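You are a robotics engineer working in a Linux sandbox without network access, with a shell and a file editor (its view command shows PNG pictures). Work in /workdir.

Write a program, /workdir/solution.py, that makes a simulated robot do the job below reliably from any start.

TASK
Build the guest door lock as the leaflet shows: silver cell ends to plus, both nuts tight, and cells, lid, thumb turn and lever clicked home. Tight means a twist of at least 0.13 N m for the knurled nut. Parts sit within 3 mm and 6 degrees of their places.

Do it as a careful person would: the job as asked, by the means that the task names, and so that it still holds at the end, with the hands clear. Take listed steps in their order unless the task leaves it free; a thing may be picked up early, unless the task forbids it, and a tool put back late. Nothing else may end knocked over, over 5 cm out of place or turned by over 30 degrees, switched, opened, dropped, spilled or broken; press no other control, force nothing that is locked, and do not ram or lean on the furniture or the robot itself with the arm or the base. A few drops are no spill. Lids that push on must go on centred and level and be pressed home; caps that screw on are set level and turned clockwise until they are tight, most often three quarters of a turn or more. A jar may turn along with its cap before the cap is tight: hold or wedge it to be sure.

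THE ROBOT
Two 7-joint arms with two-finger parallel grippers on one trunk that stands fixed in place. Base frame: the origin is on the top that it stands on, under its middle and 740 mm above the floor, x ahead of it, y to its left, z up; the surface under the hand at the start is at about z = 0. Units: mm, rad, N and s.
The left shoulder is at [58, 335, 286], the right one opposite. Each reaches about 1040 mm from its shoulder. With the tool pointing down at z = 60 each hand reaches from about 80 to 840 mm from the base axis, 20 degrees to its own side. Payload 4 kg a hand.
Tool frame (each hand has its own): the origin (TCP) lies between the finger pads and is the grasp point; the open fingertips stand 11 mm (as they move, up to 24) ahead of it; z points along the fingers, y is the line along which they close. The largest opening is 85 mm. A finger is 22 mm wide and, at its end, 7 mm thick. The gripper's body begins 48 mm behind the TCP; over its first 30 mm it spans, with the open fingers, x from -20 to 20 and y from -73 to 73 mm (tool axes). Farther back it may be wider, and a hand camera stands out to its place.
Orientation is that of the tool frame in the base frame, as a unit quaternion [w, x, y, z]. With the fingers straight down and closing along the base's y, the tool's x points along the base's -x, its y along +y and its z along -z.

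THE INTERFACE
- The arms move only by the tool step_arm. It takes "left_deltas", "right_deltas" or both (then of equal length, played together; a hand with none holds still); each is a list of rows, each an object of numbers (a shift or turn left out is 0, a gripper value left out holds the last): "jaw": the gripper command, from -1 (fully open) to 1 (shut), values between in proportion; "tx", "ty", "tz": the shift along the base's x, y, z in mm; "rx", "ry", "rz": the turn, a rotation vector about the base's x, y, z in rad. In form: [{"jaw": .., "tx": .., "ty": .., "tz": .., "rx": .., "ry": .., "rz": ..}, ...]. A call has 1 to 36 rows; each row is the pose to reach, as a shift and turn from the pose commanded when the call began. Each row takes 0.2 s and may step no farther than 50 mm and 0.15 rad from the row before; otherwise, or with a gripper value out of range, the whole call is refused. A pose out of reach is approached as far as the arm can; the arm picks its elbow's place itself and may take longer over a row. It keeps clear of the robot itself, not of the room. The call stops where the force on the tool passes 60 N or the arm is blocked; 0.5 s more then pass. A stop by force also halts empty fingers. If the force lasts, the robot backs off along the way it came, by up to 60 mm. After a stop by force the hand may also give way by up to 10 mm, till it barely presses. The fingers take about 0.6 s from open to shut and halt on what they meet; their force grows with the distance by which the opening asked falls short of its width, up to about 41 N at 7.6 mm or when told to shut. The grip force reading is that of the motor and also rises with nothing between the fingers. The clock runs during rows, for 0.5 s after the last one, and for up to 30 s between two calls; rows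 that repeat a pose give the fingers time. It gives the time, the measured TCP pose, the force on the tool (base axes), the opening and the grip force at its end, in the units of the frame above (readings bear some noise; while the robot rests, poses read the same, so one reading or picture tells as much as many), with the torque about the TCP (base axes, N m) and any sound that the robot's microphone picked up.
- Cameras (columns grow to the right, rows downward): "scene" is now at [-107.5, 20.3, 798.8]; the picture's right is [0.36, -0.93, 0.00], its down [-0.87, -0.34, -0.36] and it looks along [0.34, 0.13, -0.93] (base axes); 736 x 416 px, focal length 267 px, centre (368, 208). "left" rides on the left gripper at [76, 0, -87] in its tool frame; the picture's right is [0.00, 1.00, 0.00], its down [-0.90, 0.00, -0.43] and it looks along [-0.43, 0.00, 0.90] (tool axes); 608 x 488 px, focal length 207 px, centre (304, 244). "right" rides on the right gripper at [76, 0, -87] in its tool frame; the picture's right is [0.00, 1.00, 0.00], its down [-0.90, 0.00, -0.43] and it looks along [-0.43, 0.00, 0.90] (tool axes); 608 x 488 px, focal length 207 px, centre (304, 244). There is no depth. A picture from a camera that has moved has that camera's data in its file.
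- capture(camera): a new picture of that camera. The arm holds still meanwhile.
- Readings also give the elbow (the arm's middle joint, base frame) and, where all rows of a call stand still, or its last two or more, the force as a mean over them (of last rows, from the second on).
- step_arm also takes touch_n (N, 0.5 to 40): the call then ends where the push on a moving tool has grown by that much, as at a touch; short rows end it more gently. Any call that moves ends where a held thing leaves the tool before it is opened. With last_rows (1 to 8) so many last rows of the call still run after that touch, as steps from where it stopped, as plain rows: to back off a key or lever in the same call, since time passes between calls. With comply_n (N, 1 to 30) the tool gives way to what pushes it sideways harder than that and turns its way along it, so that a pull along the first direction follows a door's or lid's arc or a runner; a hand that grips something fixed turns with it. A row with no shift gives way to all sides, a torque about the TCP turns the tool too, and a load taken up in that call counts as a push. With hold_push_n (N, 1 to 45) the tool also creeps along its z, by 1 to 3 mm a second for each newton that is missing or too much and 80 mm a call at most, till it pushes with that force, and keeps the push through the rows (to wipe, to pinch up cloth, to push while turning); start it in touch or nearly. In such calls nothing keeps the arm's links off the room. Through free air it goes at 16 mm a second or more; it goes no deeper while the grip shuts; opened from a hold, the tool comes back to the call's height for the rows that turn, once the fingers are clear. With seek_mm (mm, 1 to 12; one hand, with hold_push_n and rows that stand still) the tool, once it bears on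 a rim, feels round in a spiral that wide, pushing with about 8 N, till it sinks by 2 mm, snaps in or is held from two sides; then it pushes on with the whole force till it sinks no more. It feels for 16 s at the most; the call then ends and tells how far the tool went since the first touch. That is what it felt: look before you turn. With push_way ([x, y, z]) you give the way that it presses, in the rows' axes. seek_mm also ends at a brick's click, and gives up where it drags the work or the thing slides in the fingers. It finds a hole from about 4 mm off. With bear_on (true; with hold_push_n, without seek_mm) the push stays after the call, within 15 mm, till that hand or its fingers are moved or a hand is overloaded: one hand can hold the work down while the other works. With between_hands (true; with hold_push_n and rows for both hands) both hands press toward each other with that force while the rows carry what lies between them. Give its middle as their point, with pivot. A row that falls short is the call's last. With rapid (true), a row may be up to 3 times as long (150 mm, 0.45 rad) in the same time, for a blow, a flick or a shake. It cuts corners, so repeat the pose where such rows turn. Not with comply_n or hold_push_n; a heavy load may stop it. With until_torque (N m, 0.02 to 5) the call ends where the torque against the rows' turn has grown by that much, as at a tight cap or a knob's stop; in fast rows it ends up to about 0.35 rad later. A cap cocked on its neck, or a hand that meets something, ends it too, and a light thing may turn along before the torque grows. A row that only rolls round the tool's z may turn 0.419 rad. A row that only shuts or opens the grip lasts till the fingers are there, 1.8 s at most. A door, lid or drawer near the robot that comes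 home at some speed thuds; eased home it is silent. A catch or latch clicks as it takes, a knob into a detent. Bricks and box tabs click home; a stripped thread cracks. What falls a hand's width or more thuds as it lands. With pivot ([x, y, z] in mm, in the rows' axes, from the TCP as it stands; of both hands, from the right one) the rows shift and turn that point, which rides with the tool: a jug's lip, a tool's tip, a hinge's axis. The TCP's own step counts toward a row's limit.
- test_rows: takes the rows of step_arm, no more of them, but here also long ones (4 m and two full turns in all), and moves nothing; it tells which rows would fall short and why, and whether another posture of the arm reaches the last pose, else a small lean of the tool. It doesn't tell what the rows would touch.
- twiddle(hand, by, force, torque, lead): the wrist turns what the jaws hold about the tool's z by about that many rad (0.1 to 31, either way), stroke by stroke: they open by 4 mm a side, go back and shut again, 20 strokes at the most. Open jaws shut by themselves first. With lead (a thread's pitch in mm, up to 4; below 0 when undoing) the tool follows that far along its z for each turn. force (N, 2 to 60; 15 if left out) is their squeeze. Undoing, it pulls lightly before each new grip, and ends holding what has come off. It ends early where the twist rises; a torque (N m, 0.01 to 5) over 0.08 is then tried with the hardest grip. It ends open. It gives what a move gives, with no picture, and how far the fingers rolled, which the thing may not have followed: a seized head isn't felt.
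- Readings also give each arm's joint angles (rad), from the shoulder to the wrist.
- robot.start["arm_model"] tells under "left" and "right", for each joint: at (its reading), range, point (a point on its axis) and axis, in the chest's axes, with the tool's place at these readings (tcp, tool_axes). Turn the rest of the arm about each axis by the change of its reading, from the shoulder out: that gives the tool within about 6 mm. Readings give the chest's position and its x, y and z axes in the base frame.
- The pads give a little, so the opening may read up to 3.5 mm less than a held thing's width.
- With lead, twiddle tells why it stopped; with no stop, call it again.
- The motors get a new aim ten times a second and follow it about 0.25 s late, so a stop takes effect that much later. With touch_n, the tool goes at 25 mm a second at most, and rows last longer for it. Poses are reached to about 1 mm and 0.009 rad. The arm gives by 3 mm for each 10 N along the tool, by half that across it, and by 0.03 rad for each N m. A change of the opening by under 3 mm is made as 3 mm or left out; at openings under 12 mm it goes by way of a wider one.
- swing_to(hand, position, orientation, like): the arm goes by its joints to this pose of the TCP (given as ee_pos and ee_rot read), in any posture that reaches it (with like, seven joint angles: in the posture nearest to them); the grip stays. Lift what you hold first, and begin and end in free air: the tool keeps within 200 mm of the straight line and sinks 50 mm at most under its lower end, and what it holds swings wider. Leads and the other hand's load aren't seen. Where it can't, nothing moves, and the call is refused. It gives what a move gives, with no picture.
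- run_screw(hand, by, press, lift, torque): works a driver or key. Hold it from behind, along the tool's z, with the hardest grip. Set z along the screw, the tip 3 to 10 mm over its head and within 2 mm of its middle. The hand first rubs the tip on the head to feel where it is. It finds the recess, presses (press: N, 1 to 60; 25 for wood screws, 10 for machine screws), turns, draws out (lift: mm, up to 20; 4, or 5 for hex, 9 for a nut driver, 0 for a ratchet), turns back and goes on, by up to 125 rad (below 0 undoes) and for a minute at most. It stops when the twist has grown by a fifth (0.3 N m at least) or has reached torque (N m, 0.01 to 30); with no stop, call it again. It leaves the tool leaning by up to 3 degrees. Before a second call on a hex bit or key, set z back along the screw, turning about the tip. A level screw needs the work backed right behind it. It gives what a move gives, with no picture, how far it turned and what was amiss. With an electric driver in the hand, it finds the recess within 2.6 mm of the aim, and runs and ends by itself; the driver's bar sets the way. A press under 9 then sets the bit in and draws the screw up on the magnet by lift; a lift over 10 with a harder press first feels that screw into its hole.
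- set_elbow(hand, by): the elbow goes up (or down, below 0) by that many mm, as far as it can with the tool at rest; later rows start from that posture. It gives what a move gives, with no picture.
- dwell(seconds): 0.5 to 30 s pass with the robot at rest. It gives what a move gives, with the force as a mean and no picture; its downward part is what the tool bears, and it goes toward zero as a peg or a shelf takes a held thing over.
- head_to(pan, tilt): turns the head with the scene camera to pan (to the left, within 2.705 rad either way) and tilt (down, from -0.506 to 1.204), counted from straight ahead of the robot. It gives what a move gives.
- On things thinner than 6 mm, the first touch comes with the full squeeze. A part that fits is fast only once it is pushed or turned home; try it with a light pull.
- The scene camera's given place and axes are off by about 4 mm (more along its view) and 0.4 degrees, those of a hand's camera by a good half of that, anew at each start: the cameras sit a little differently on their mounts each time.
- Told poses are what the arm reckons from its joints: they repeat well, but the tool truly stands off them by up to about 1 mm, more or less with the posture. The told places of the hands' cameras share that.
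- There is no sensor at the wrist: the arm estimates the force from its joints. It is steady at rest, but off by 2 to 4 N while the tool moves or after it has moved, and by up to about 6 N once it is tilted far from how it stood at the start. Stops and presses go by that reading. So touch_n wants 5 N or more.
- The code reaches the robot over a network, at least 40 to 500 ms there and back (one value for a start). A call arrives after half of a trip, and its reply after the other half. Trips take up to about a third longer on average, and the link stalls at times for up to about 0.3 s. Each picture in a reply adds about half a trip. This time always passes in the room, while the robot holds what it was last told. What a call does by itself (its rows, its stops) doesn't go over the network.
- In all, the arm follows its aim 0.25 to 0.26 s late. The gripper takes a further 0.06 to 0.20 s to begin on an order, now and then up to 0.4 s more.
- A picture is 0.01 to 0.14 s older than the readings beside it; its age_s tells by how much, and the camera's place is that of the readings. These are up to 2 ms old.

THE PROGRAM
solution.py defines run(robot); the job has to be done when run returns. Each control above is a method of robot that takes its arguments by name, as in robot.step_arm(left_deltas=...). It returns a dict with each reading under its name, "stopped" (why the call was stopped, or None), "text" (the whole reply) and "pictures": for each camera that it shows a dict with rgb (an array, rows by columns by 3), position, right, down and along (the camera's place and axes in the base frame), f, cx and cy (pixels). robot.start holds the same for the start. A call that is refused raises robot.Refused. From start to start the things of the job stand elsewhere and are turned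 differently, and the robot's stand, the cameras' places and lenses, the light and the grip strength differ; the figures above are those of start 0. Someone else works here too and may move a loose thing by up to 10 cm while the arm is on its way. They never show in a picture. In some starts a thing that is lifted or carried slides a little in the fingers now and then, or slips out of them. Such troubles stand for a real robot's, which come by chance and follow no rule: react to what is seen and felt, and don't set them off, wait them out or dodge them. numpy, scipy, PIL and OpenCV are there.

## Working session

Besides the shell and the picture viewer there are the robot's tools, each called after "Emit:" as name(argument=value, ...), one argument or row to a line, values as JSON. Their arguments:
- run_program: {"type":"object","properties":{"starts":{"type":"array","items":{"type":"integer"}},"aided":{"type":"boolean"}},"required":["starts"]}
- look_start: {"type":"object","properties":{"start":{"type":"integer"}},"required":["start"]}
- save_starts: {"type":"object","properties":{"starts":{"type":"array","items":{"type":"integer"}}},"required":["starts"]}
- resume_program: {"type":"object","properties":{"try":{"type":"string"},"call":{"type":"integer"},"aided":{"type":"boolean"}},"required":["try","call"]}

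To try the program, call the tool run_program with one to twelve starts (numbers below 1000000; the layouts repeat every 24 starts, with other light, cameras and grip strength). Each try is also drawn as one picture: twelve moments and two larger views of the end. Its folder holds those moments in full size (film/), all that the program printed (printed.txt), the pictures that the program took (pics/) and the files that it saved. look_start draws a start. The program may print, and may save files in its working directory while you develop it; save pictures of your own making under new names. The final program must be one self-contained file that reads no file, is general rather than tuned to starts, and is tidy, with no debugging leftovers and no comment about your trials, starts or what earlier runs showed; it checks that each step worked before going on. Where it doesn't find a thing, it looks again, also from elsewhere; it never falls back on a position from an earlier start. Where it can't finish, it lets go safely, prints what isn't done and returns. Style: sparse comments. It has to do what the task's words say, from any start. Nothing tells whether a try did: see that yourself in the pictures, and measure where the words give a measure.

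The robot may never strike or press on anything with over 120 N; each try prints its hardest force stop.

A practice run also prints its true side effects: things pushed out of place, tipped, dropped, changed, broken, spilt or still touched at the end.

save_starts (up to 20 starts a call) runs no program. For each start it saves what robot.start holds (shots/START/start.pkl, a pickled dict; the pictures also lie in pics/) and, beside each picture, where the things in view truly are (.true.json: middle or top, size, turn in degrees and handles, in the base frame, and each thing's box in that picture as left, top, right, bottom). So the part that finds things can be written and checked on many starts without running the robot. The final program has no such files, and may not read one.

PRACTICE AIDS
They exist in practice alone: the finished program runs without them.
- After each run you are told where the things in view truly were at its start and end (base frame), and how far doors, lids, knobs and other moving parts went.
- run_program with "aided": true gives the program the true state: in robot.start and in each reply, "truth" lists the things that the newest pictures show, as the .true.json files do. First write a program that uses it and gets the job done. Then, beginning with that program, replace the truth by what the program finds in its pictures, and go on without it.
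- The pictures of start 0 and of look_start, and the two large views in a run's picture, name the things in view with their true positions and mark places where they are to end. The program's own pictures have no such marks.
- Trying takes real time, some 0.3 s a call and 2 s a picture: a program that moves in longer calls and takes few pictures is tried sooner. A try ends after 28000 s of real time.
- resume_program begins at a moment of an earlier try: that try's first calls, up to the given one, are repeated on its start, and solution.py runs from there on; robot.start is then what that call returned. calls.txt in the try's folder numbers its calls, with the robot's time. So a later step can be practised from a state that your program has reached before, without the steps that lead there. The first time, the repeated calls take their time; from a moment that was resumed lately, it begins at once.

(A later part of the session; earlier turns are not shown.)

```bash
cd /workdir; cat src/p_job.py
```

```text
# ---------------------------------------------------------------- the job

# Where a part goes in the door's frame; how far over that it is clear of the lock, and how far when it has gone in.
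Step = namedtuple('Step', 'kind seat clear entered')
HOLDER_X, ON_CLIPS, CELL_DROP = 90.1, 6.4, 8.0
STEPS = [
    Step('cassette', shift(SPINDLE_X, 0, PLATE), 8, 2.4),
    Step('board', shift(-20.4, 0, 68), 9, 2.4),
    Step('spindle', shift(SPINDLE_X, 0, 44), 38, 6),
    Step('tailpiece', shift(TAILPIECE_X, 0, 44), 24, 6),
    Step('holder', shift(HOLDER_X, 0, PLATE), 8, 2.2),
    *[Step('cell', shift(HOLDER_X + 2.5 + x, y, PLATE + 3.8), 15, CELL_DROP + 0.4)
      for x in (-27.2, 27.2) for y in (11, -11)],
    Step('cover', shift(-63.1, 0, TOP), 58, 3),
    *[Step('nut', shift(x, 0, COVER_TOP), 13, 7) for x in STUD_XS],
    Step('lid', shift(92, 0, TOP), 31, 3),
    Step('thumb turn', shift(TAILPIECE_X, 0, COVER_TOP), 18, 6),
    Step('lever', shift(SPINDLE_X, 0, COVER_TOP), 32, 8),
]
# How parts sit on their seats before they are clicked or screwed home.
NOT_HOME = {'cell': shift(z=ON_CLIPS), 'nut': shift(z=5), 'lever': shift(z=1) @ turn(x=-0.07)}
CLICKING = ('cell', 'lid', 'thumb turn', 'lever')
POCKETED = ('cassette', 'board', 'holder', 'cover')
ATTEMPTS = 14
NUT_TORQUE, NUT_GRIP = 0.2, 27.0
RINGS = [apply(turn(z=2 * pi * k / count), radius * X) for radius, count in ((1.3, 6), (2.6, 9)) for k in range(count)]


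class Handler(Lookout):
    """Takes parts up, passes them on and lays them down."""

    def approach(self, part, way):
        """Brings the fingers down to a part, unless a last picture shows that things lie otherwise. Tells which."""
        arm, part.pose = way.arm, way.part
        self.go_over(arm, way.tool)
        above = raised(way.tool, max(part.skin[:, 2].max() + 30, 80) - tips(way.tool, 85)[2, 3])
        while above[2, 3] < TRAVEL_Z - 20 and self.crowding(above, 85) > 1:
            above = raised(above, 20)
        unstopped(arm.move(self.vantage(arm, above, part), opening=85, rest=2))
        if not self.confirm(part, arm.look()):
            return False
        tool = part.pose @ way.grip.tool
        if self.crowding(tool, way.opening, part) == np.inf:
            return False
        unstopped(arm.move(raised(tool, above[2, 3] - tool[2, 3]), opening=way.opening, rest=3))
        arm.move(tool, step=5, touch_n=9)
        if arm.tool[2, 3] - tool[2, 3] > 1.5:
            arm.move(tool, step=3, touch_n=9)
        trace('  at', untwist(inv(tool) @ arm.tool))  # dbg
        if arm.tool[2, 3] - tool[2, 3] > 2.5:
            raise Lost(part, 'the fingers met something')
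        return True

    def vantage(self, arm, above, part):
        """A pose near that one from which the camera sees the part, even behind the door."""
        def fault(tool):
            hidden = 1 - self.shown(arm, tool, part.skin[::5])
            return min(9, arm.posture(aloft(tool), tool)[1] / 5 + self.crowding(tool, 85)) + 10 * hidden

        if self.shown(arm, above, part.skin[::5]) > 0.8:
            return above
        back = -unit(above[:3, 0] * [1, 1, 0])
        return min((shift(*step * back + rise * UP) @ above for step in (0, 40, 80, 120) for rise in (0, 40)), key=fault)

    def grasp(self, part, way):
        arm, grip = way.arm, way.grip
        arm.set_jaws(0)
        if not max(2, grip.width - 4.5) < arm.opening < grip.width + 2.5:
            trace('  width', arm.opening, grip.width)  # dbg
            arm.set_jaws(way.opening)
            raise Lost(part, 'the fingers missed it')
        off = untwist(inv(arm.tool) @ part.pose @ grip.tool) * [1, 0, 1, 0, 1, 0]
        arm.load, arm.hold = part, twist(off) @ inv(grip.tool)

    def drag(self, part, first, last):
        arm, step = first.arm, shift(*(last.tool - first.tool)[:3, 3])
        arm.rows([arm.tool] * 3 + line(arm.tool, [step @ arm.tool], 4), hold_push_n=10)
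        unstopped(arm.move(raised(arm.tool, 30), step=10))
        part.pose = step @ part.pose
        self.drags += 1

    def check_hold(self, arm, view):
        """Finds where the load sits between the fingers. Tells how far that is from where it was taken to be."""
        part, hand = arm.load, view.hand.pose
        part.pose, frame = hand @ arm.hold, tips(hand, arm.opening) @ shift(z=-5)
        frame = frame @ turn(y=np.arctan2(-frame[2, 0], -frame[2, 2]))
        sideways = 6 * (part.kind in (*POCKETED, 'lid', 'lever'))
        support = refit(part, [view], self.things(part), frame, (0.9, 0.4, 0.6), (0.01, 0.006, 0.01),
                        (sideways, 0, 10, 0, 0.08, 0), np.linspace(-0.48, 0.48, 7))
        change = untwist(inv(frame) @ part.pose @ inv(hand @ arm.hold) @ frame)
        trace('  in hand', change * [1, 1, 1, 57, 57, 57], part.dbg, SPY.off(part))  # dbg
        if support < 0.25:
            raise Trouble('it does not sit in the fingers as it should')
        arm.hold = inv(hand) @ part.pose
        return norm(change * [1, 1, 1, 30, 30, 0])

    def hand_over(self, part, first, air, second):
        giver, taker = first.arm, second.arm
        self.carry(giver, air @ inv(giver.hold))
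        self.check_hold(giver, giver.look())
        second = second._replace(opening=min(85, second.grip.width + 20))
        back = part.pose @ second.grip.tool @ shift(z=-70)
        taker.swing(back, taker.joints_for(back))
        unstopped(taker.move(back @ shift(z=30), opening=second.opening, rest=3))
        view = taker.look()
        sweep(part, [view], [], view.pose @ shift(*apply(inv(view.pose), part.middle)), (7, 7, 0, 0, 0, 0.08))
        fit([part], [view], [], [play(part, shift(*part.middle), 2.0, 0.03)])
        trace('  seen by taker', edge_support(part, [view], []), untwist(inv(air) @ part.pose), SPY.off(part))  # dbg
        tool = part.pose @ second.grip.tool
        try:
            unstopped(taker.move(tool @ shift(z=-35), step=10))
            taker.move(tool, step=4, touch_n=9)
            if norm((taker.tool - tool)[:3, 3]) > 4:
                raise Trouble('the other hand did not get to it')
            self.grasp(part, second)
        except Trouble:
            taker.move(back, step=10)
            raise
        giver.load = None
        giver.set_jaws(min(85, first.grip.width + 20))
        unstopped(giver.move(giver.tool @ shift(z=-90), step=20))

    def lay_down(self, way, rest):
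        """Lets go of the load on the bench. Tells whether it surely lies as planned."""
        arm, part, tool = way.arm, way.arm.load, way.part @ inv(way.arm.hold)
        self.carry(arm, raised(tool, 25))
        arm.move(tool, step=3, touch_n=7)
        arm.let_go(way.opening)
        part.pose = rest
        return angle_between(way.part, rest) < 0.15

    def put_aside(self, arm):
        """Sets the load down on a free spot."""
        part = arm.load
        arm.move(raised(arm.tool, 60), step=5, touch_n=20)
        places = lay_downs(self, part, [(0, arm, Grip(inv(arm.hold), arm.opening + 1, 0))])
        if not places:
            raise NoWay('there is no place to put it down')
        self.lay_down(*min(places, key=lambda place: place[0] + norm(place[1].joints - arm.joints))[1:])
        return part


class Job(Handler):
    def plan(self, step):
        """The next part, and how best to move it: direct to its seat, by a handover, or first by a detour or a drag."""
        grips, cell, nut, plans = GRIPS[step.kind], step.kind == 'cell', step.kind == 'nut', []
        seat = raised(self.door.pose @ step.seat, CELL_DROP * cell)
        for part in self.hunt(step.kind):
            source = Station(self, part, part.pose, (14, 7))
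            target = Station(self, part, seat, (4 if cell else 5,), 0.1 if nut else 0.9, wind_back=nut)
            cost, ways = min(best_ways(self.arms, grips, source, target), default=(np.inf, None))
            plans.append((cost - 4 * (part.middle[2] > TOP), 'direct', ways, source, target))
        for *_, source, target in plans[:] if min(plan[0] for plan in plans) > 7 else []:
            if not best_ways(self.arms, grips, source, limit=12):
                cost, ways = plan_drag(self, source.part)
                plans.append((max(cost, 0) + 20 + 15 * self.drags, 'drag', ways, source, target))
            if source.part.shape.radius > 24:
                cost, ways = plan_handover(self.arms, grips, source, target)
                plans.append((cost + 3, 'handover', ways, source, target))
            cost, ways = plan_detour(self, grips, source, target, min(plan[0] for plan in plans) - 2)
            plans.append((cost + 2, 'detour', ways, source, target))
        cost, how, ways, source, _ = min(plans, key=lambda plan: (plan[2] is None, plan[0]))
        if ways is None:
            self.bad_tools.clear()
            raise Lost(source.part, 'there is no way to take it')
        trace('plan', step.kind, how, ways[0].arm.side, '%.1f' % cost, 'lean %.2f %.2f' % (lean(ways[0].tool), lean(ways[-1].tool)), ways[0].opening, ways[0].tool[:3, 3], ways[-1].tool[:3, 3], SPY.off(source.part))  # dbg
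        return source.part, how, ways

    @contextlib.contextmanager
    def trying(self, way):
        """A way that leads to trouble is not chosen again, unless the part merely got lost."""
        try:
            yield
        except Trouble as trouble:
            if not isinstance(trouble, Lost) or 'fingers' in str(trouble):
                self.bad_tools.append((way.arm, way.tool))
            raise

    def attempt(self, step):
        """Tells whether the part is now fitted."""
        part, how, ways = self.plan(step)
        first, last = ways[0], ways[-1]
        with self.trying(first):
            if not self.approach(part, first):
                return False
            if how == 'drag':
                self.drag(part, *ways)
                self.look_for(part)
                return False
            self.grasp(part, first)
        with self.trying(last):
            if how == 'detour':
                if not self.lay_down(last, ways[1]):
                    self.look_for(part)
                return False
            if how == 'handover':
                self.hand_over(part, *ways)
            arm, seat = last.arm, raised(last.part, -CELL_DROP * (part.kind == 'cell'))
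            try:
                self.carry(arm, raised(seat, step.clear + 10) @ inv(arm.hold))
                fast = self.insert(step, arm, seat)
                arm.let_go(last.opening)
            except Lost:
                fast = False  # What slips out over its seat may well fall into it.
                if norm((part.pose - seat)[:2, 3]) > 30:
                    raise
            if not (fast or self.secure(part, arm, seat)):
                raise Lost(part, 'it does not sit right')
        part.pose = seat
        self.loose.remove(part)
        self.fitted.append(part)
        return True

    def sight(self, arm):
        """A picture over the door. The hand's pose in it is put right by the door."""
        view = arm.look()
        fit([self.door], [view], self.things(self.door), [play(view.hand, view.hand.pose, 1.0, 0.002)])
        return view

    def line_up(self, step, arm, seat):
        """Brings the load just over its seat. Returns the tool's pose that seats it."""
        for _ in range(3):
            view = self.sight(arm)
            change = self.check_hold(arm, view)
            tool = arm.tool @ inv(view.hand.pose) @ seat @ inv(arm.hold)
            if self.crowding(raised(tool, step.entered + 1), arm.opening, arm.load) == np.inf:
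                raise Trouble('it has slid too far in the fingers')
            if change < 3:
                break
            unstopped(arm.move(raised(tool, step.clear + 10), step=10, rest=2))
        past_cover = shift(*2 * (step.kind == 'lid') * self.door.pose[:3, 0])
        arm.reach(past_cover @ raised(tool, step.clear), 5)
        if step.kind == 'lid':
            arm.move(past_cover @ raised(tool, 16), raised(tool, 12), step=3, touch_n=8)
        return tool

    def insert(self, step, arm, seat):
        """Puts the load into its seat. Tells whether it has clicked home or is screwed tight."""
        for _ in range(2):
            tool = self.line_up(step, arm, seat)
            arm.heard = ''
            height = self.feel_in(step, arm, tool)
            if height < step.entered + 1.2 and norm((arm.tool - tool)[:2, 3]) < 5:
                if step.kind != 'nut':
                    return arm.clicked and height < 3
                if height > 2 and self.tighten(arm.load, arm, seat, height):
                    return True
            trace('  again')  # dbg
            arm.move(raised(arm.tool, tool[2, 3] + step.clear + 10 - arm.tool[2, 3]), step=5, touch_n=20, rest=2)
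        raise Trouble('it does not go in')

    def feel_in(self, step, arm, tool):
        """Lowers the load, and feels round where it may bear on a rim. Tells how far over its seat it ends."""
        if step.kind == 'cell':
            releases = [raised(tool, height) for height in np.linspace(ON_CLIPS, CELL_DROP, 5)]
            arm.move(next((t for t in releases if self.crowding(t, 18, arm.load) < np.inf), releases[-1]), step=3, touch_n=7)
            trace('  cell', arm.tool[:3, 3] - tool[:3, 3])  # dbg
            return arm.tool[2, 3] - tool[2, 3]
        height = arm.lower(tool, 7)
        heights = [height]  # dbg
        if step.kind in POCKETED:
            arm.seek()
        height = arm.lower(tool, 12)
        for aside in RINGS:
            heights.append(height)  # dbg
            if height < step.entered:
                break
            arm.move(raised(arm.tool, 3), shift(*aside) @ raised(tool, height + 3), step=3)
            height = arm.lower(tool, 10)
        trace('  heights', np.array(heights), (arm.tool - tool)[:2, 3], arm.read('contact_force'))  # dbg
        return height

    def tighten(self, nut, arm, seat, height):
        """Screws down a nut that sits that far over its seat. If it binds early or does not catch, it is taken off."""
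        tool = flat(*seat[:3, 3] + (height + NUT_GRIP) * UP, yaw_of(arm.tool @ DOWN)) @ DOWN
        regrip = not arm.load or lean(arm.tool) > 0.04 or norm((tool - arm.tool)[:3, 3]) > 3.5
        arm.load = None
        arm.set_jaws(30)  # Let go, the nut settles onto the start of the thread.
        if regrip:
            unstopped(arm.move(raised(tool, arm.tool[2, 3] - tool[2, 3]), rest=2))
            arm.reach(tool, 6)
        stopped, turned = arm.screw(60, NUT_TORQUE)
        trace('  nut', regrip, stopped, turned)  # dbg
        if 'torque asked for' in stopped and turned / (2 * pi) * NUT_PITCH > height - 2.5:
            return True
        if arm.opening > 10:
            arm.screw(-60, 3 * NUT_TORQUE)
        if not 10 < arm.opening < 21:
            arm.let_go(30)
            raise Lost(nut, 'the nut did not go on')
        arm.load, arm.hold = nut, inv(tool) @ raised(seat, height)
        return False

    def inspect(self, part, arm, seat):
        """Fits a part that was left at its seat to two pictures. Returns its twist from the seat."""
        clear = max(135, apply(seat, part.shape.high)[2] + 30)
        above = raised(arm.tool, clear - tips(arm.tool, 85)[2, 3])
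        unstopped(arm.move(above, step=20))
        asides = [shift(*step * above[:3, axis] * [1, 1, 0]) @ above for axis, step in ((0, -70), (1, 60), (1, -60))]
        views = []
        for tool in above, min(asides, key=lambda tool: min(99, arm.posture(tool)[1]) // 1.5):
            unstopped(arm.move(tool, step=25, opening=85, rest=3))
            views.append(self.sight(arm))
        part.pose, centre = seat @ NOT_HOME.get(part.kind, np.eye(4)), shift(*part.shape.middle)
        support = refit(part, views, self.things(part), shift(*part.middle), (2, 2, 0.5 if part.kind in PINS else 1.5),
                        0.04, (9, 9, ((seat - part.pose)[2, 3], 7), 0, 0, 0.09 * (part.shape.radius > 40)))
        off = untwist(inv(seat @ centre) @ part.pose @ centre)
        trace('  seated', off * [1, 1, 1, 57, 57, 57], 'support %.2f' % support, SPY.off(Thing(part.kind, seat)))  # dbg
        if support < 0.27:
            raise Lost(part, 'it is not at its seat')
        return off * [1, 1, 1, part.kind != 'cell', 1, part.kind != 'nut']

    def poke(self, part, arm, seat):
        """Pushes a part home with the shut fingertips. Tells whether it clicked."""
        points = apply(arm.tool, gripper(0.0).skin)
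        tip = points[points[:, 2] < points[:, 2].min() + 1].mean(0)
        tool = shift(*apply(seat, part.shape.high * UP) - tip) @ arm.tool
        unstopped(arm.move(raised(tool, arm.tool[2, 3] - tool[2, 3]), opening=0, rest=3))
        arm.reach(raised(tool, 14), 15)
        arm.heard = ''
        clicked = arm.click(tool)
        unstopped(arm.move(raised(arm.tool, 20), step=10))
        return clicked

    def secure(self, part, arm, seat):
        """Checks a part that was left at its seat, and clicks or screws it home where that is still to do."""
        off = self.inspect(part, arm, seat)
        if part.kind not in (*CLICKING, 'nut'):
            return norm(off[:2]) < 2.8 and off[2] < 3 and norm(off[3:]) < radians(5.5)
        if norm(off[:2]) > 3.5 or norm(off[3:]) > 0.15:
            return False
        if part.kind in CLICKING:
            return self.poke(part, arm, seat)
        if self.tighten(part, arm, seat, np.clip(off[2], 0, 5.5)):
            arm.let_go(30)
        return not arm.load

    def do(self, step):
        self.bad_tools, self.drags, lost = [], 0, None
        for _ in range(ATTEMPTS):
            try:
                self.recover(lost)
                lost = None
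                if self.attempt(step):
                    return
            except Gone:
                raise
            except Trouble as trouble:
                print(f'{step.kind}: {trouble}')
                lost = getattr(trouble, 'part', lost)
        raise Trouble(f'the {step.kind} could not be fitted')

    def recover(self, lost):
        """Empties the hands, and looks for what is lost."""
        for arm in self.arms:
            if arm.load:
                lost = self.put_aside(arm)
        if lost:
            self.look_for(lost)

    def stand_clear(self):
        for arm in sorted(self.arms, key=lambda arm: arm.parked):
            for _ in range(3):
                with contextlib.suppress(Trouble):
                    if arm.load:
                        self.put_aside(arm)
                    arm.park()


def run(robot):
    job = Job(robot)
    globals()['JOB'] = job  # dbg
    try:
        job.survey()
        for step in STEPS:
            globals()['TAG'] = step.kind  # dbg
            job.do(step)
        print('The lock is built.')
    except Trouble as trouble:
        print(f'Stopped: {trouble}. Not fitted:', ', '.join(step.kind for step in STEPS[len(job.fitted):]))
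    finally:
        job.stand_clear()
```

```bash
cd /workdir; cat src/m_search.py src/k_bench.py
```

```text
# ---------------------------------------------------------------- keeping track of things

SURE, LIKELY = 1.2, 0.7
SMALL = 25
GLANCES = np.array([0, 0.6, -0.6, 1.2, -1.2, 1.6, -1.6])
ASIDES = [0 * X] + [apply(turn(z=k * pi / 4), far * X) for far in (70, 140, 230) for k in (0, 1, -1, 2, -2, 3, -3, 4)]


def turned(thing, angle, axis=Z):
    """The thing, turned about one of its own axes."""
    centre = thing.shape.middle + [2.5 * (thing.kind == 'holder'), 0, 0]
    return Thing(thing.kind, thing.pose @ shift(*centre) @ turn(*angle * axis) @ shift(*-centre))


def best_of(thing, canvases):
    """The pictures that show most of a thing."""
    counts = np.array([len(canvas.gains(thing)[0]) for canvas in canvases])
    return [canvases[k] for k in np.argsort(-counts)[:4] if counts[k] >= counts.max() / 6]


class Lookout(Bench):
    def canvases(self, views, *but):
        return [Canvas(view, self.things(*but)) for view in views]

    def base_of(self, thing):
        """What the thing stands in or on, if anything."""
        kind, place = STANDS.get(thing.kind, (None, None))
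        return next((t for t in self.loose if t.kind == kind and abs(thing.pose[2, 2]) > 0.9
                     and t.gap(thing.skin) < 1), None)

    def riders(self, base):
        return [t for t in self.loose if self.base_of(t) is base]

    def forget(self, thing):
        for gone in [t for t in self.loose if t is thing] + self.riders(thing):
            self.loose.remove(gone)
            self.missing.append(gone)

    def note(self, thing):
        self.missing.remove(thing)
        self.loose.append(thing)
        near = norm(GROUND - thing.middle, axis=2) < thing.shape.radius + 20
        if self.clutter[near].max(initial=0) < thing.shape.radius + 15:
            self.clutter[near] = 0

    def match(self, thing, canvases, *but):
        """How well the pictures bear a thing out, up to 2."""
        views = [canvas.view for canvas in canvases]
        edges = edge_support(thing, views, self.things(thing, *but))
        thing.dbg = colour_match(thing, canvases), edges, strangeness(thing, canvases)  # dbg
        if thing.kind in STANDS and abs(thing.pose[2, 2]) > 0.9:
            return 3 * edges
        wrong_side = (thing.kind in PRINTED and abs(thing.pose[2, 2]) > 0.9
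                      and has_print(thing, views) != (thing.pose[2, 2] > 0))
        if thing.kind == 'nut' and abs(thing.pose[2, 2]) < 0.5:
            edges += streaks(thing, views)
        return colour_match(thing, canvases) + edges - strangeness(thing, canvases) - 0.5 * wrong_side

    def orient(self, thing, canvases):
        """Turns a thing whose ends differ the way that the pictures show. Tells whether it was otherwise."""
        if thing.kind == 'nut' and wrong_end(thing, [canvas.view for canvas in canvases]):
            thing.pose = turned(thing, pi, X).pose
            return True
        count = {'board': 4, 'holder': 2, 'cell': 2, 'cover': 2, 'lid': 2}.get(thing.kind, 1)
        if count == 1:
            return False
        options = [turned(thing, 2 * pi * k / count) for k in range(count)]
        scores = np.array([self.match(t, canvases, thing) for t in options])
        if thing.kind == 'lid':
            scores += [3 * lettering(t, [canvas.view for canvas in canvases]) for t in options]
        if thing.kind == 'holder':
            scores += [red_tab(t, canvases) for t in options]
        thing.margin = np.diff(np.sort(scores)[-2:])[0]  # dbg
        scores[0] += 0.003
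        thing.pose = options[scores.argmax()].pose
        return scores.argmax() > 0

    def examine(self, thing, canvases, give=0.0):
        """Fits a lying thing to the pictures that show most of it. Its height may be off by give."""
        def fitted(pose):
            thing.pose = pose
            fit([thing], views, others, [play(thing, frame, (5, 5, 0.2 + give), (tilt, tilt, 0.2))], (4, 3, 2, 1.5))
            return self.match(thing, canvases), thing.pose

        canvases = best_of(thing, canvases)
        views, others = [canvas.view for canvas in canvases], self.things(thing)
        first, frame, tilt = thing.pose, shift(*thing.middle), give / thing.shape.radius
        span = max(8, thing.shape.radius / 6)
        poses = sweep(thing, views, others, frame, (span, span, 0, 0, 0, min(0.2, span / thing.shape.radius)))[:3]
        merits = [colour_match(Thing(thing.kind, pose), canvases) - 0.05 * rank for rank, pose in enumerate(poses)]
        thing.pose = max(fitted(first), fitted(poses[np.argmax(merits)]), key=lambda pair: pair[0])[1]
        if self.orient(thing, canvases) or give:
            fitted(thing.pose)
        if thing.kind == 'cell':
            thing.pose = turned(thing, -np.arctan2(*thing.pose[2, 1:3]), X).pose
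        thing.pose = raised(thing.pose, max(0, -0.5 - thing.skin[:, 2].min()))
        return self.match(thing, canvases)

    def floor_under(self, points):
        """The heights of what lies under the points."""
        eye = points.mean(0) + 1e6 * UP
        rays = (points - eye) / norm(points - eye, axis=1)[:, None]
        far = eye[2] / -rays[:, 2]
        for thing in self.things():
            met, reach, *_ = thing.cast(eye, rays, far)
            far[met] = reach
        return eye[2] + far * rays[:, 2]

    def toppled(self, kind, pose):
        """The thing, with its middle where it is, tilted so that it lies as low as it can."""
        for _ in range(4):
            points = apply(pose, SHAPES[kind].skin)
            centre = points.mean(0)
            x, y, _ = (points - centre).T
            rise, *tilts = linprog([1, 2, 2, 2, 2], -np.c_[np.ones(len(x)), y, -x, -y, x],
                                   points[:, 2] - self.floor_under(points), bounds=[(None, None)] + [(0, 0.3)] * 4).x
            pose = shift(*centre + rise * UP) @ turn(*np.subtract(tilts[:2], tilts[2:])) @ shift(*-centre) @ pose
            if max(tilts) < 0.29 or SHAPES[kind].radius < SMALL:
                break
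        return pose

    def resting(self, kind, pose):
        """The poses in which a thing might come to rest there, each with how far its height is in doubt."""
        points = apply(pose, SHAPES[kind].skin)
        floor = self.floor_under(points)
        levels = np.unique(np.percentile(floor, (10, 70), method='nearest').round())
        found = [(raised(pose, level - points[:, 2].min()), 0) for level in levels]
        if np.ptp(floor) > 1:
            give = 3 if SHAPES[kind].radius < SMALL else np.clip(np.ptp(floor) / 10, 2, 6)
            found.append((self.toppled(kind, pose), give))
        return found

    def sightings(self, kind, canvases, ground, fresh):
        """Where a thing seems to be, as (match, thing), best first. While fresh, things lie as they were laid out."""
        base, place = STANDS.get(kind, (None, None))
        stands = [Thing(kind, t.pose @ same @ place) for t in self.loose if t.kind == base for same in alike(base)]
        found = [(self.match(t, best_of(t, canvases)), t) for t in stands]
        ups = RESTS[kind][:(kind not in PINS) + (kind == 'lever') if fresh else None]
        count = 2 + 2 * sum(t.kind == kind for t in self.missing)
        seeds = sorted([s for up in ups for s in likely_poses(kind, up, canvases, ground, count)], key=lambda s: -s[0])
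        for score, seed in seeds[:count + len(ups)]:
            centre = apply(seed, SHAPES[kind].middle)
            if score < max(0.0, 0.3 * seeds[0][0]) or self.fixtures[cells_of(centre[None])]:
                continue
            doubt = 0.08 * (not fresh and seed[2, :3] @ ups[0] < 0.9)
            spins = 10 if SHAPES[kind].radius < SMALL and abs(seed[2, 2]) < 0.9 else 1
            for yaw in np.linspace(0, 2 * pi, spins, False):
                for pose, give in self.resting(kind, flat(*centre, yaw) @ shift(*-centre) @ seed):
                    guess = Thing(kind, pose)
                    match = self.examine(guess, canvases, give) - 0.03 * give - doubt
                    sunk = 0 if fresh else -min(t.gap(guess.skin) for t in self.things())
                    found.append((match - 0.1 * np.clip(sunk - 1.5, 0, 3), guess))
        found.sort(key=lambda pair: -pair[0])
        self.log.append((kind, fresh, [(q, t, 0) for q, t in found]))  # dbg
        return [(match, t) for k, (match, t) in enumerate(found) if all(t.gap(u.skin) > 0 for _, u in found[:k])]

    def ground(self, centre, reach):
        """A grid of points around a centre, on top of what is known to lie there."""
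        axes = [np.arange(c - r, c + r, 3.0) for c, r in zip(centre[:2], np.broadcast_to(reach, 2))]
        plan = np.stack(np.meshgrid(*axes, indexing='ij'), -1)
        heights = minimum_filter(self.relief(), 5) * (self.clutter == 0)
        return np.dstack([plan, heights[cells_of(plan.reshape(-1, 2))].reshape(plan.shape[:2])])

    def search(self, canvases, centre, reach, fresh=False, likely=LIKELY):
        """Finds what is missing within reach of a point, the sure and large things first. Returns the doubtful."""
        while canvases:
            ground, kinds = self.ground(centre, reach), [t.kind for t in self.missing]
            seen = {kind: self.sightings(kind, canvases, ground, fresh) for kind in dict.fromkeys(kinds)}
            pool = [pair for kind, found in seen.items() for pair in found[:kinds.count(kind)] if pair[0] > likely]
            if not pool:
                return seen
            least, taken = min(SURE, max(match for match, _ in pool) - 0.15), []
            for match, guess in sorted(pool, key=lambda pair: -pair[1].shape.radius):
                if match > least and all(t.gap(guess.skin) > 3 for t in taken):
                    thing = next(t for t in self.missing if t.kind == guess.kind)
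                    thing.pose = guess.pose
                    thing.dbg, thing.margin = guess.dbg, getattr(guess, 'margin', 9)  # dbg
                    self.note(thing)
                    taken.append(thing)
            for canvas in canvases:
                canvas.paint(*taken)
        return {}

    def map_clutter(self, canvases):
        """Marks the ground that nothing known explains. Returns the large patches of it, with what lies behind them."""
        points = GROUND.reshape(-1, 3)
        odd, weights = np.zeros(len(points)), np.full(len(points), 0.01)
        for canvas in canvases:
            seen, at, weight = canvas.locate(points)
            odd[seen] += weight * (1 - canvas.explained[at])
            weights[seen] += weight
        odd = cv2.morphologyEx(np.uint8(odd > 0.6 * weights).reshape(CELLS), cv2.MORPH_OPEN, np.ones((3, 3)))
        _, labels, stats, _ = cv2.connectedComponentsWithStats(odd)
        large = np.uint8(odd * (stats[labels, cv2.CC_STAT_AREA] > 600))
        centre, size = ((self.middle[:2] - CORNER) / CELL)[::-1], CELLS[::-1]
        behind = np.maximum.accumulate(cv2.warpPolar(large, (300, 720), centre, 300, cv2.WARP_FILL_OUTLIERS), 1)
        behind = cv2.warpPolar(behind, size, centre, 300, cv2.WARP_INVERSE_MAP | cv2.WARP_FILL_OUTLIERS)
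        self.clutter = CELL * distance_transform_edt(odd | behind)
        return (large | behind) > 0

    def overview(self, pan=0.0):
        for arm in self.arms:
            arm.park()
        self.robot.head_to(pan=pan, tilt=1.1)
        return View(self.robot.capture(camera='scene')['pictures']['scene'], self)

    def find_door(self):
        for pan in (0.0, -0.5, 0.5):
            view = self.overview(pan)
            canvases, found = self.canvases([view]), []
            for (_, pose), flip in itertools.product(likely_poses('door', Z, canvases, GROUND + 25 * UP, 2), (0, pi)):
                door = Thing('door', raised(pose, -25) @ turn(z=flip))
                sweep(door, [view], [], door.pose, (20, 20, 0, 0, 0, 0.08))
                fit([door], [view], [], [play(door, door.pose, (10, 10, 0.1), (0, 0, 0.1))])
                found.append((colour_match(door, canvases) + edge_support(door, [view], []), door))
            match, door = max(found, key=lambda pair: pair[0])
            if match > 1:
                self.door = door
                return view
        raise Trouble('the door is not to be seen')

    def view_door(self, arm):
        """Poses for pictures of the door at four turns of the hand."""
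        door, tools = self.door, []
        for quarter, wanted in enumerate((40, -110, -70, 80)):
            yaw = yaw_of(door.pose) + quarter * pi / 2
            for x in sorted(np.arange(-180, 181, 20), key=lambda x: abs(x - wanted)):
                tool = self.viewpoint([arm], *apply(door.pose, (x, 0, 0))[:2], 150, (yaw, yaw + 0.5, yaw - 0.5))[1]
                if tool is not None:
                    tools.append(tool)
                    break
        return tools

    def calibrate(self, views):
        """Finds the door, and where the cameras truly sit on the hands."""
        door, hands = self.door, [v.hand for v in views]
        plays = lambda: ([play(door, door.pose, (10, 10, 0.3), (0, 0, 0.05))]
                         + [play(arm.camera, MOUNT, (2, 2, 3), 0.004) for arm in self.arms])
        sweep(door, views, [], door.pose, (18, 18, 0, 0, 0, 0.04), 19)
        for _ in range(3):
            fit([door] + hands, views, [], plays(), (8, 6, 5, 4))
        fit([door] + hands, views, [], plays() + [play(hand, hand.pose, 0.4, 0.001) for hand in hands])
        print('door', door.pose[:3, 3], np.degrees(yaw_of(door.pose)), edge_support(door, views, []), *[untwist(inv(MOUNT) @ arm.camera.pose) * [1, 1, 1, 1e3, 1e3, 1e3] for arm in self.arms])  # dbg

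    def pictures(self, stops):
        """Pictures from these (arm, tool pose) pairs, as far as they can be reached."""
        views, stops = [], [(arm, tool) for arm, tool in stops if arm]
        for arm, tool in sorted(stops, key=lambda s: (s[0].parked, s[0].sign, s[0].posture(aloft(s[1]), s[1])[0][6])):
            with contextlib.suppress(Trouble):
                views.append(self.look_from(arm, tool))
        return views

    def tour(self, spots, z):
        """Stops for pictures of spots, given from the door. The hand looks at the far ones from beyond them."""
        return [self.viewpoint(self.arms, *self.middle[:2] + (x, y), z, pi * (x > 0) + GLANCES) for x, y in spots]

    def survey(self):
        overview = self.find_door()
        stops = self.tour(itertools.product((190, -120), (-460, -230, 230, 460)), 230)
        stops += [(arm, tool) for arm in self.arms for tool in self.view_door(arm)]
        self.map_clutter(self.canvases([overview]))
        views = self.pictures(stops)
        self.calibrate(views)
        for _ in range(2):
            rests = [t for t in self.loose if t.kind == 'rest']
            for thing in [t for t in self.loose if t.kind in GRIPS and any(rest.gap(t.skin) < 3 for rest in rests)]:
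                self.forget(thing)
            self.search(self.canvases(views), self.middle + (40, 0, 0), (350, 650), fresh=True)
        self.fixtures = self.map_clutter(self.canvases(views + [overview]))
        print('missing', [t.kind for t in self.missing], 'weak', [(t.kind, round(float(sum(t.dbg[:2]) - t.dbg[2]), 2)) for t in self.loose if sum(t.dbg[:2]) - t.dbg[2] < 0.9 and t.kind not in STANDS])  # dbg

    def close_ups(self, point, z, yaw, back):
        """Pictures of a point from two sides, with the hand over it and at that height where it can be."""
        at_hand, stops = [arm for arm in self.arms if not arm.parked], []
        points = point + 10 * np.array([0 * X, X, Y, -X, -Y])
        points[:, 2] = self.floor_under(points) + 6
        for yaws in (yaw + GLANCES, yaw + pi + GLANCES):
            tries = itertools.product(ASIDES, (at_hand, self.arms), (z, z + 45, TRAVEL_Z))
            found = (self.viewpoint(arms, *(point + aside)[:2], height, yaws, points, back)
                     for aside, arms, height in tries)
            stops.append(next((stop for stop in found if stop[0]), (None, None)))
        return self.pictures(stops)

    def look_for(self, lost, likely=LIKELY):
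        """Searches near where a thing last was, and takes a closer look at what it finds."""
        self.forget(lost)
        point = lost.middle
        trace('look near', point)  # dbg
        before, views = list(self.loose), self.close_ups(point, 170, 0, 40)
        self.search(self.canvases(views), point, 170, likely=likely)
        for thing in [t for t in self.loose if t not in before and t.kind in GRIPS and not self.base_of(t)]:
            trace('  found', thing.kind, thing.middle, 'up', thing.pose[2, :3], np.array(thing.dbg), SPY.off(thing))  # dbg
            self.forget(thing)
            yaw = np.arctan2(*thing.pose[1::-1, 2]) if abs(thing.pose[2, 2]) < 0.9 else pi / 2
            views += self.close_ups(thing.middle, thing.skin[:, 2].max() + 70, yaw, -10)
            self.search(self.canvases(views), thing.middle, 40 + thing.shape.radius, likely=likely)
            for t in self.loose[-1:]: trace('  closer', t.kind, t.middle, 'up', t.pose[2, :3], np.array(t.dbg), SPY.off(t))  # dbg

    def hunt(self, kind):
        """The loose things of a kind. Failing any, it looks all over the bench."""
        known = lambda: [t for t in self.loose if t.kind == kind]
        for offset, z, likely in ((0, 210, 0.6), (60, 170, 0.55), (-60, 170, 0.5)):
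            if known():
                break
            trace('look all over', kind)  # dbg
            spots = itertools.product((170 + offset / 2, -140 + offset), np.linspace(-480, 480, 5) + offset)
            canvases = self.canvases(self.pictures(self.tour(spots, z)))
            doubtful = [t for _, t in self.search(canvases, self.middle, (400, 700)).get(kind, [])[:2]]
            for lead in known() + doubtful + [t for t in self.missing if t.kind == kind and t.pose is not None]:
                if lead in self.loose or not known():
                    self.look_for(lead, likely)
        if not known():
            raise Gone(f'the {kind} is not to be found')
        return known()

    def confirm(self, part, view):
        """Fits a part to a close picture, and looks for neighbours that have gone. Tells whether all is as it was."""
        canvas, = self.canvases([view])
        gone = [t for t in self.loose if canvas.lacks(t)]
        for thing in gone:
            trace('gone', thing.kind, thing.middle)  # dbg
            self.forget(thing)
        if gone:
            self.search(self.canvases([view]), part.middle, 250)
            return False
        base = self.base_of(part) or part
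        first, riders = base.pose, self.riders(base)
        self.forget(base)
        canvases = self.canvases([view])
        match = self.examine(base, canvases)
        others = self.sightings(base.kind, canvases, self.ground(base.middle, 130), False)
        trace('  confirm', base.kind, round(float(match), 2), np.array(base.dbg), untwist(inv(first) @ base.pose)[[0, 1, 2, 5]], [round(float(q), 2) for q, _ in others[:2]], SPY.off(base))  # dbg
        rivals = [(better, t) for better, t in others if better > max(match + 0.2, LIKELY + 0.1)]
        if rivals and rivals[0][1].gap(base.skin) < 0:
            match, base.pose = rivals[0][0], rivals[0][1].pose
        elif rivals and match < 0.45 or max(match, edge_support(base, [view], self.things())) < LIKELY / 2:
            raise Lost(part, 'it is not where it was')
        self.note(base)
        for rider in riders:
            rider.pose = base.pose @ inv(first) @ rider.pose
            self.note(rider)
        if base is not part and self.match(part, canvases) < 0.4:
            raise Lost(part, 'it is not where it was')
        return norm((base.pose - first)[:3, 3]) < 5 and angle_between(base.pose, first) < 0.25

# ---------------------------------------------------------------- the bench

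CORNER, CELL, CELLS = np.array([-150.0, -1100.0]), 5.0, (210, 400)
TALLEST = 340.0
GROUND = np.dstack([np.dstack(np.indices(CELLS)) * CELL + CORNER + CELL / 2, np.zeros(CELLS)])


def cells_of(points):
    return tuple(np.clip((points[:, :2] - CORNER) / CELL, 0, np.array(CELLS) - 1).astype(int).T)


def tips(tool, opening):
    return tool @ shift(z=tip_reach(opening))


class Bench:
    """What stands where, and the ways between it."""

    def __init__(self, robot):
        self.robot, self.reading = robot, robot.start
        self.arms = [Arm(self, side) for side in ('left', 'right')]
        self.body = Thing('body', np.eye(4), Shape(
            [post(*arm.shoulder[:2], 52, (0, 350), 'white') for arm in self.arms]
            + [post(0, 0, 56, (0, 120), 'grey'), box((-60, 60), 32, (0, 400), 'grey')]))
        self.door, self.fitted, self.loose = None, [], []
        self.missing = [Thing(kind, None) for kind in KIT]
        self.clutter = np.zeros(CELLS)  # how deep a place lies within things that are not of the kit
        self.fixtures = np.zeros(CELLS, bool)  # where the large ones of these stand
        self.bad_tools, self.drags = [], 0

    @property
    def middle(self):
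        return self.door.pose[:3, 3] if self.door else np.array([300.0, 0, 0])

    def things(self, *but):
        return [t for t in [self.door] + self.fitted + self.loose if t and t not in but]

    def other(self, arm):
        return self.arms[arm is self.arms[0]]

    def shunned(self, arm, tool):
        return any(arm is a and norm(tool[:3, 3] - t[:3, 3]) < 12 and angle_between(tool, t) < 0.2
                   for a, t in self.bad_tools)

    def crowding(self, tool, opening, *but):
        """How near the hand comes to things at this pose, as a cost."""
        points = apply(tool, gripper(round(opening, 1)).skin)
        gaps = np.array([t.gap(points, 8) for t in self.things(*but) if norm(t.middle - tool[:3, 3]) < 400] + [8])
        body = self.body.gap(points, 30)
        if gaps.min() < 0.7 or points[:, 2].min() < 1 or body < 6:
            return np.inf
        return 2 * ((1 - gaps / 8) ** 2).sum() + 2 * (1 - body / 30) + self.buried(points) / 8

    def buried(self, points):
        """How far the points lie under a safe height over the clutter."""
        depth = self.clutter[cells_of(points)]
        return (np.minimum(2 * depth + 50, TALLEST) - points[:, 2])[depth > 0].max(initial=0)

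    def over_fixtures(self, tool):
        return self.fixtures[cells_of(apply(tool, gripper(85.0).skin))].any()

    def relief(self, *but):
        """A map of the heights of everything on the bench."""
        heights = np.minimum(2 * self.clutter + 20 * (self.clutter > 0), TALLEST)
        for thing in self.things(*but):
            points = thing.skin
            np.maximum.at(heights, cells_of(points), points[:, 2])
        return maximum_filter(heights, 3)

    def free_spots(self, part):
        """Clear places on the bench, near the part and in easy reach."""
        points = GROUND.reshape(-1, 3)
        free = (self.relief(part) == 0) & (self.body.shape.distance(points) > 40).reshape(CELLS)
        room = distance_transform_edt(free).ravel() * CELL
        stretch = np.maximum(np.abs(cdist(points[:, :2], [arm.shoulder[:2] for arm in self.arms]) - 440) - 150, 0)
        merit = np.minimum(room, part.shape.radius + 60) - 0.1 * norm(points - part.middle, axis=1)
        merit -= 0.4 * np.maximum(150 - points[:, 0], 0) + 1000 * (room < part.shape.radius / 2 + 12)
        spots = []
        for far in [stretch.min(1)] * 3 + [stretch.max(1)] * 3:
            spots.append(points[(merit - far).argmax(), :2])
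            merit[norm(points[:, :2] - spots[-1], axis=1) < 100] = -np.inf
        return spots

    def has_room(self, part, pose):
        points = apply(pose, part.shape.skin)
        return not self.clutter[cells_of(points)].any() and all(t.gap(points) > 12 for t in self.things(part))

    def go_over(self, arm, tool):
        """Brings the empty hand to the travel height over a pose."""
        self.other(arm).park()
        joints = arm.joints_for(aloft(tool), tool)
        arm.rise()
        if np.abs(joints - arm.joints).max() < 0.25:
            return unstopped(arm.move(aloft(tool)))
        path = [arm.chain(q)[1] for q in np.linspace(arm.joints, joints, 12)[1:-1]]
        if any(self.buried(apply(pose, gripper(85.0).skin)) or self.over_fixtures(pose) for pose in path):
            arm.park()
        arm.swing(aloft(tool), joints)

    def carry(self, arm, goal):
        """Takes the load to a pose, low over what lies on the way. It is turned half way there."""
        self.other(arm).park()
        if lean(arm.tool) + lean(goal) > 1.3:
            return self.carry_high(arm, goal)
        first, last = arm.joints, arm.joints_for(goal)
        route = lambda a, b, count: [arm.chain(q)[1] for q in np.linspace(a, b, count)]
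        path = route(first, last, 20)
        spin = sum(rotvec(inv(a) @ b)[2] for a, b in zip(path, path[1:])) * arm.signs[6]
        before, after = (first + last) / 2, (first + last) / 2
        if abs(spin) > 0.35:
            before[6], after[6] = np.clip(before[6] + np.array([-spin, spin]) / 2, -2.9, 2.9)
        count = len(line(path[0], path[1:], 2.0, np.inf)) // 20 + 2
        path = route(first, before, count) + route(before, after, 15) + route(after, last, count)
        heights = maximum_filter(self.relief(arm.load), 7).clip(28)
        points = np.vstack([gripper(round(arm.opening)).skin[::3], apply(arm.hold, arm.load.shape.skin)])
        needs = []
        for pose in path:
            world = apply(pose, points)
            needs.append(min(300, pose[2, 3] + 12 + (heights[cells_of(world)] - world[:, 2]).max()))
        needs = np.r_[max(needs[0], arm.tool[2, 3] + 20), needs[1:count], max(needs[count:-count]), needs[-count:]]
        needs[-1] = max(needs[-1], goal[2, 3])
        rows = np.arange(len(needs))
        levels = (maximum_filter(needs, 3) - 14 * np.abs(rows - rows[:, None])).max(1)
        there, on_from = ([raised(pose, z - pose[2, 3]) for pose, z in zip(path[part], levels[part])]
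                          for part in (slice(count), slice(-count, None)))
        up = raised(arm.tool, levels[0] - arm.tool[2, 3])
        poses = line(arm.tool, [up], 12) + line(up, there[1:], 45)
        if after[6] != before[6]:
            unstopped(arm.rows(poses))
            arm.roll(after[6] - before[6])
            poses = []
        poses += line(poses[-1] if poses else arm.tool, on_from[1:], 45) + line(on_from[-1], [goal], 15)
        unstopped(arm.rows(poses + [goal] * 2))

    def carry_high(self, arm, goal):
        """For a hand that leans far: in rows, the elbow would swing out."""
        unstopped(arm.move(aloft(raised(arm.tool, 20)), step=15))
        arm.swing(aloft(goal), arm.joints_for(aloft(goal), goal))
        unstopped(arm.move(goal, step=15, rest=2))

    def look_from(self, arm, tool):
        self.go_over(arm, tool)
        unstopped(arm.move(tool, rest=2, opening=85))
        return arm.look()

    def shown(self, arm, tool, points):
        """The share of the points that the hand's camera would see from that pose."""
        camera = tool @ arm.camera.pose
        local, eye = apply(inv(camera), points), camera[:3, 3]
        seen = (np.abs(local[:, :2]) < local[:, 2:] * [1.25, 1.0]).all(1)
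        for thing in [self.body, self.door, Thing('hand', tool, gripper(85.0)), *self.fitted]:
            seen[thing.cast(eye, unit(points - eye), norm(local, axis=1) - 3)[0]] = False
        return seen.mean()

    def viewpoint(self, arms, x, y, z, yaws, points=None, back=40):
        """The easiest arm and tool pose over that spot for a picture, of the points if there are any."""
        best = np.inf, None, None
        for (rank, yaw), arm in itertools.product(enumerate(yaws), arms):
            tool = flat(x, y, z, yaw) @ DOWN @ shift(x=-back)
            cost = arm.posture(aloft(tool), tool)[1] + 0.4 * rank + norm(tool[:2, 3] - arm.shoulder[:2]) / 500
            if cost < best[0] and not self.over_fixtures(tool) and (points is None or self.shown(arm, tool, points) > 0.7):
                cost += 3 * self.crowding(tool, 85.0)
                best = min(best, (cost, arm, tool), key=lambda entry: entry[0])
        return best[1:]
```

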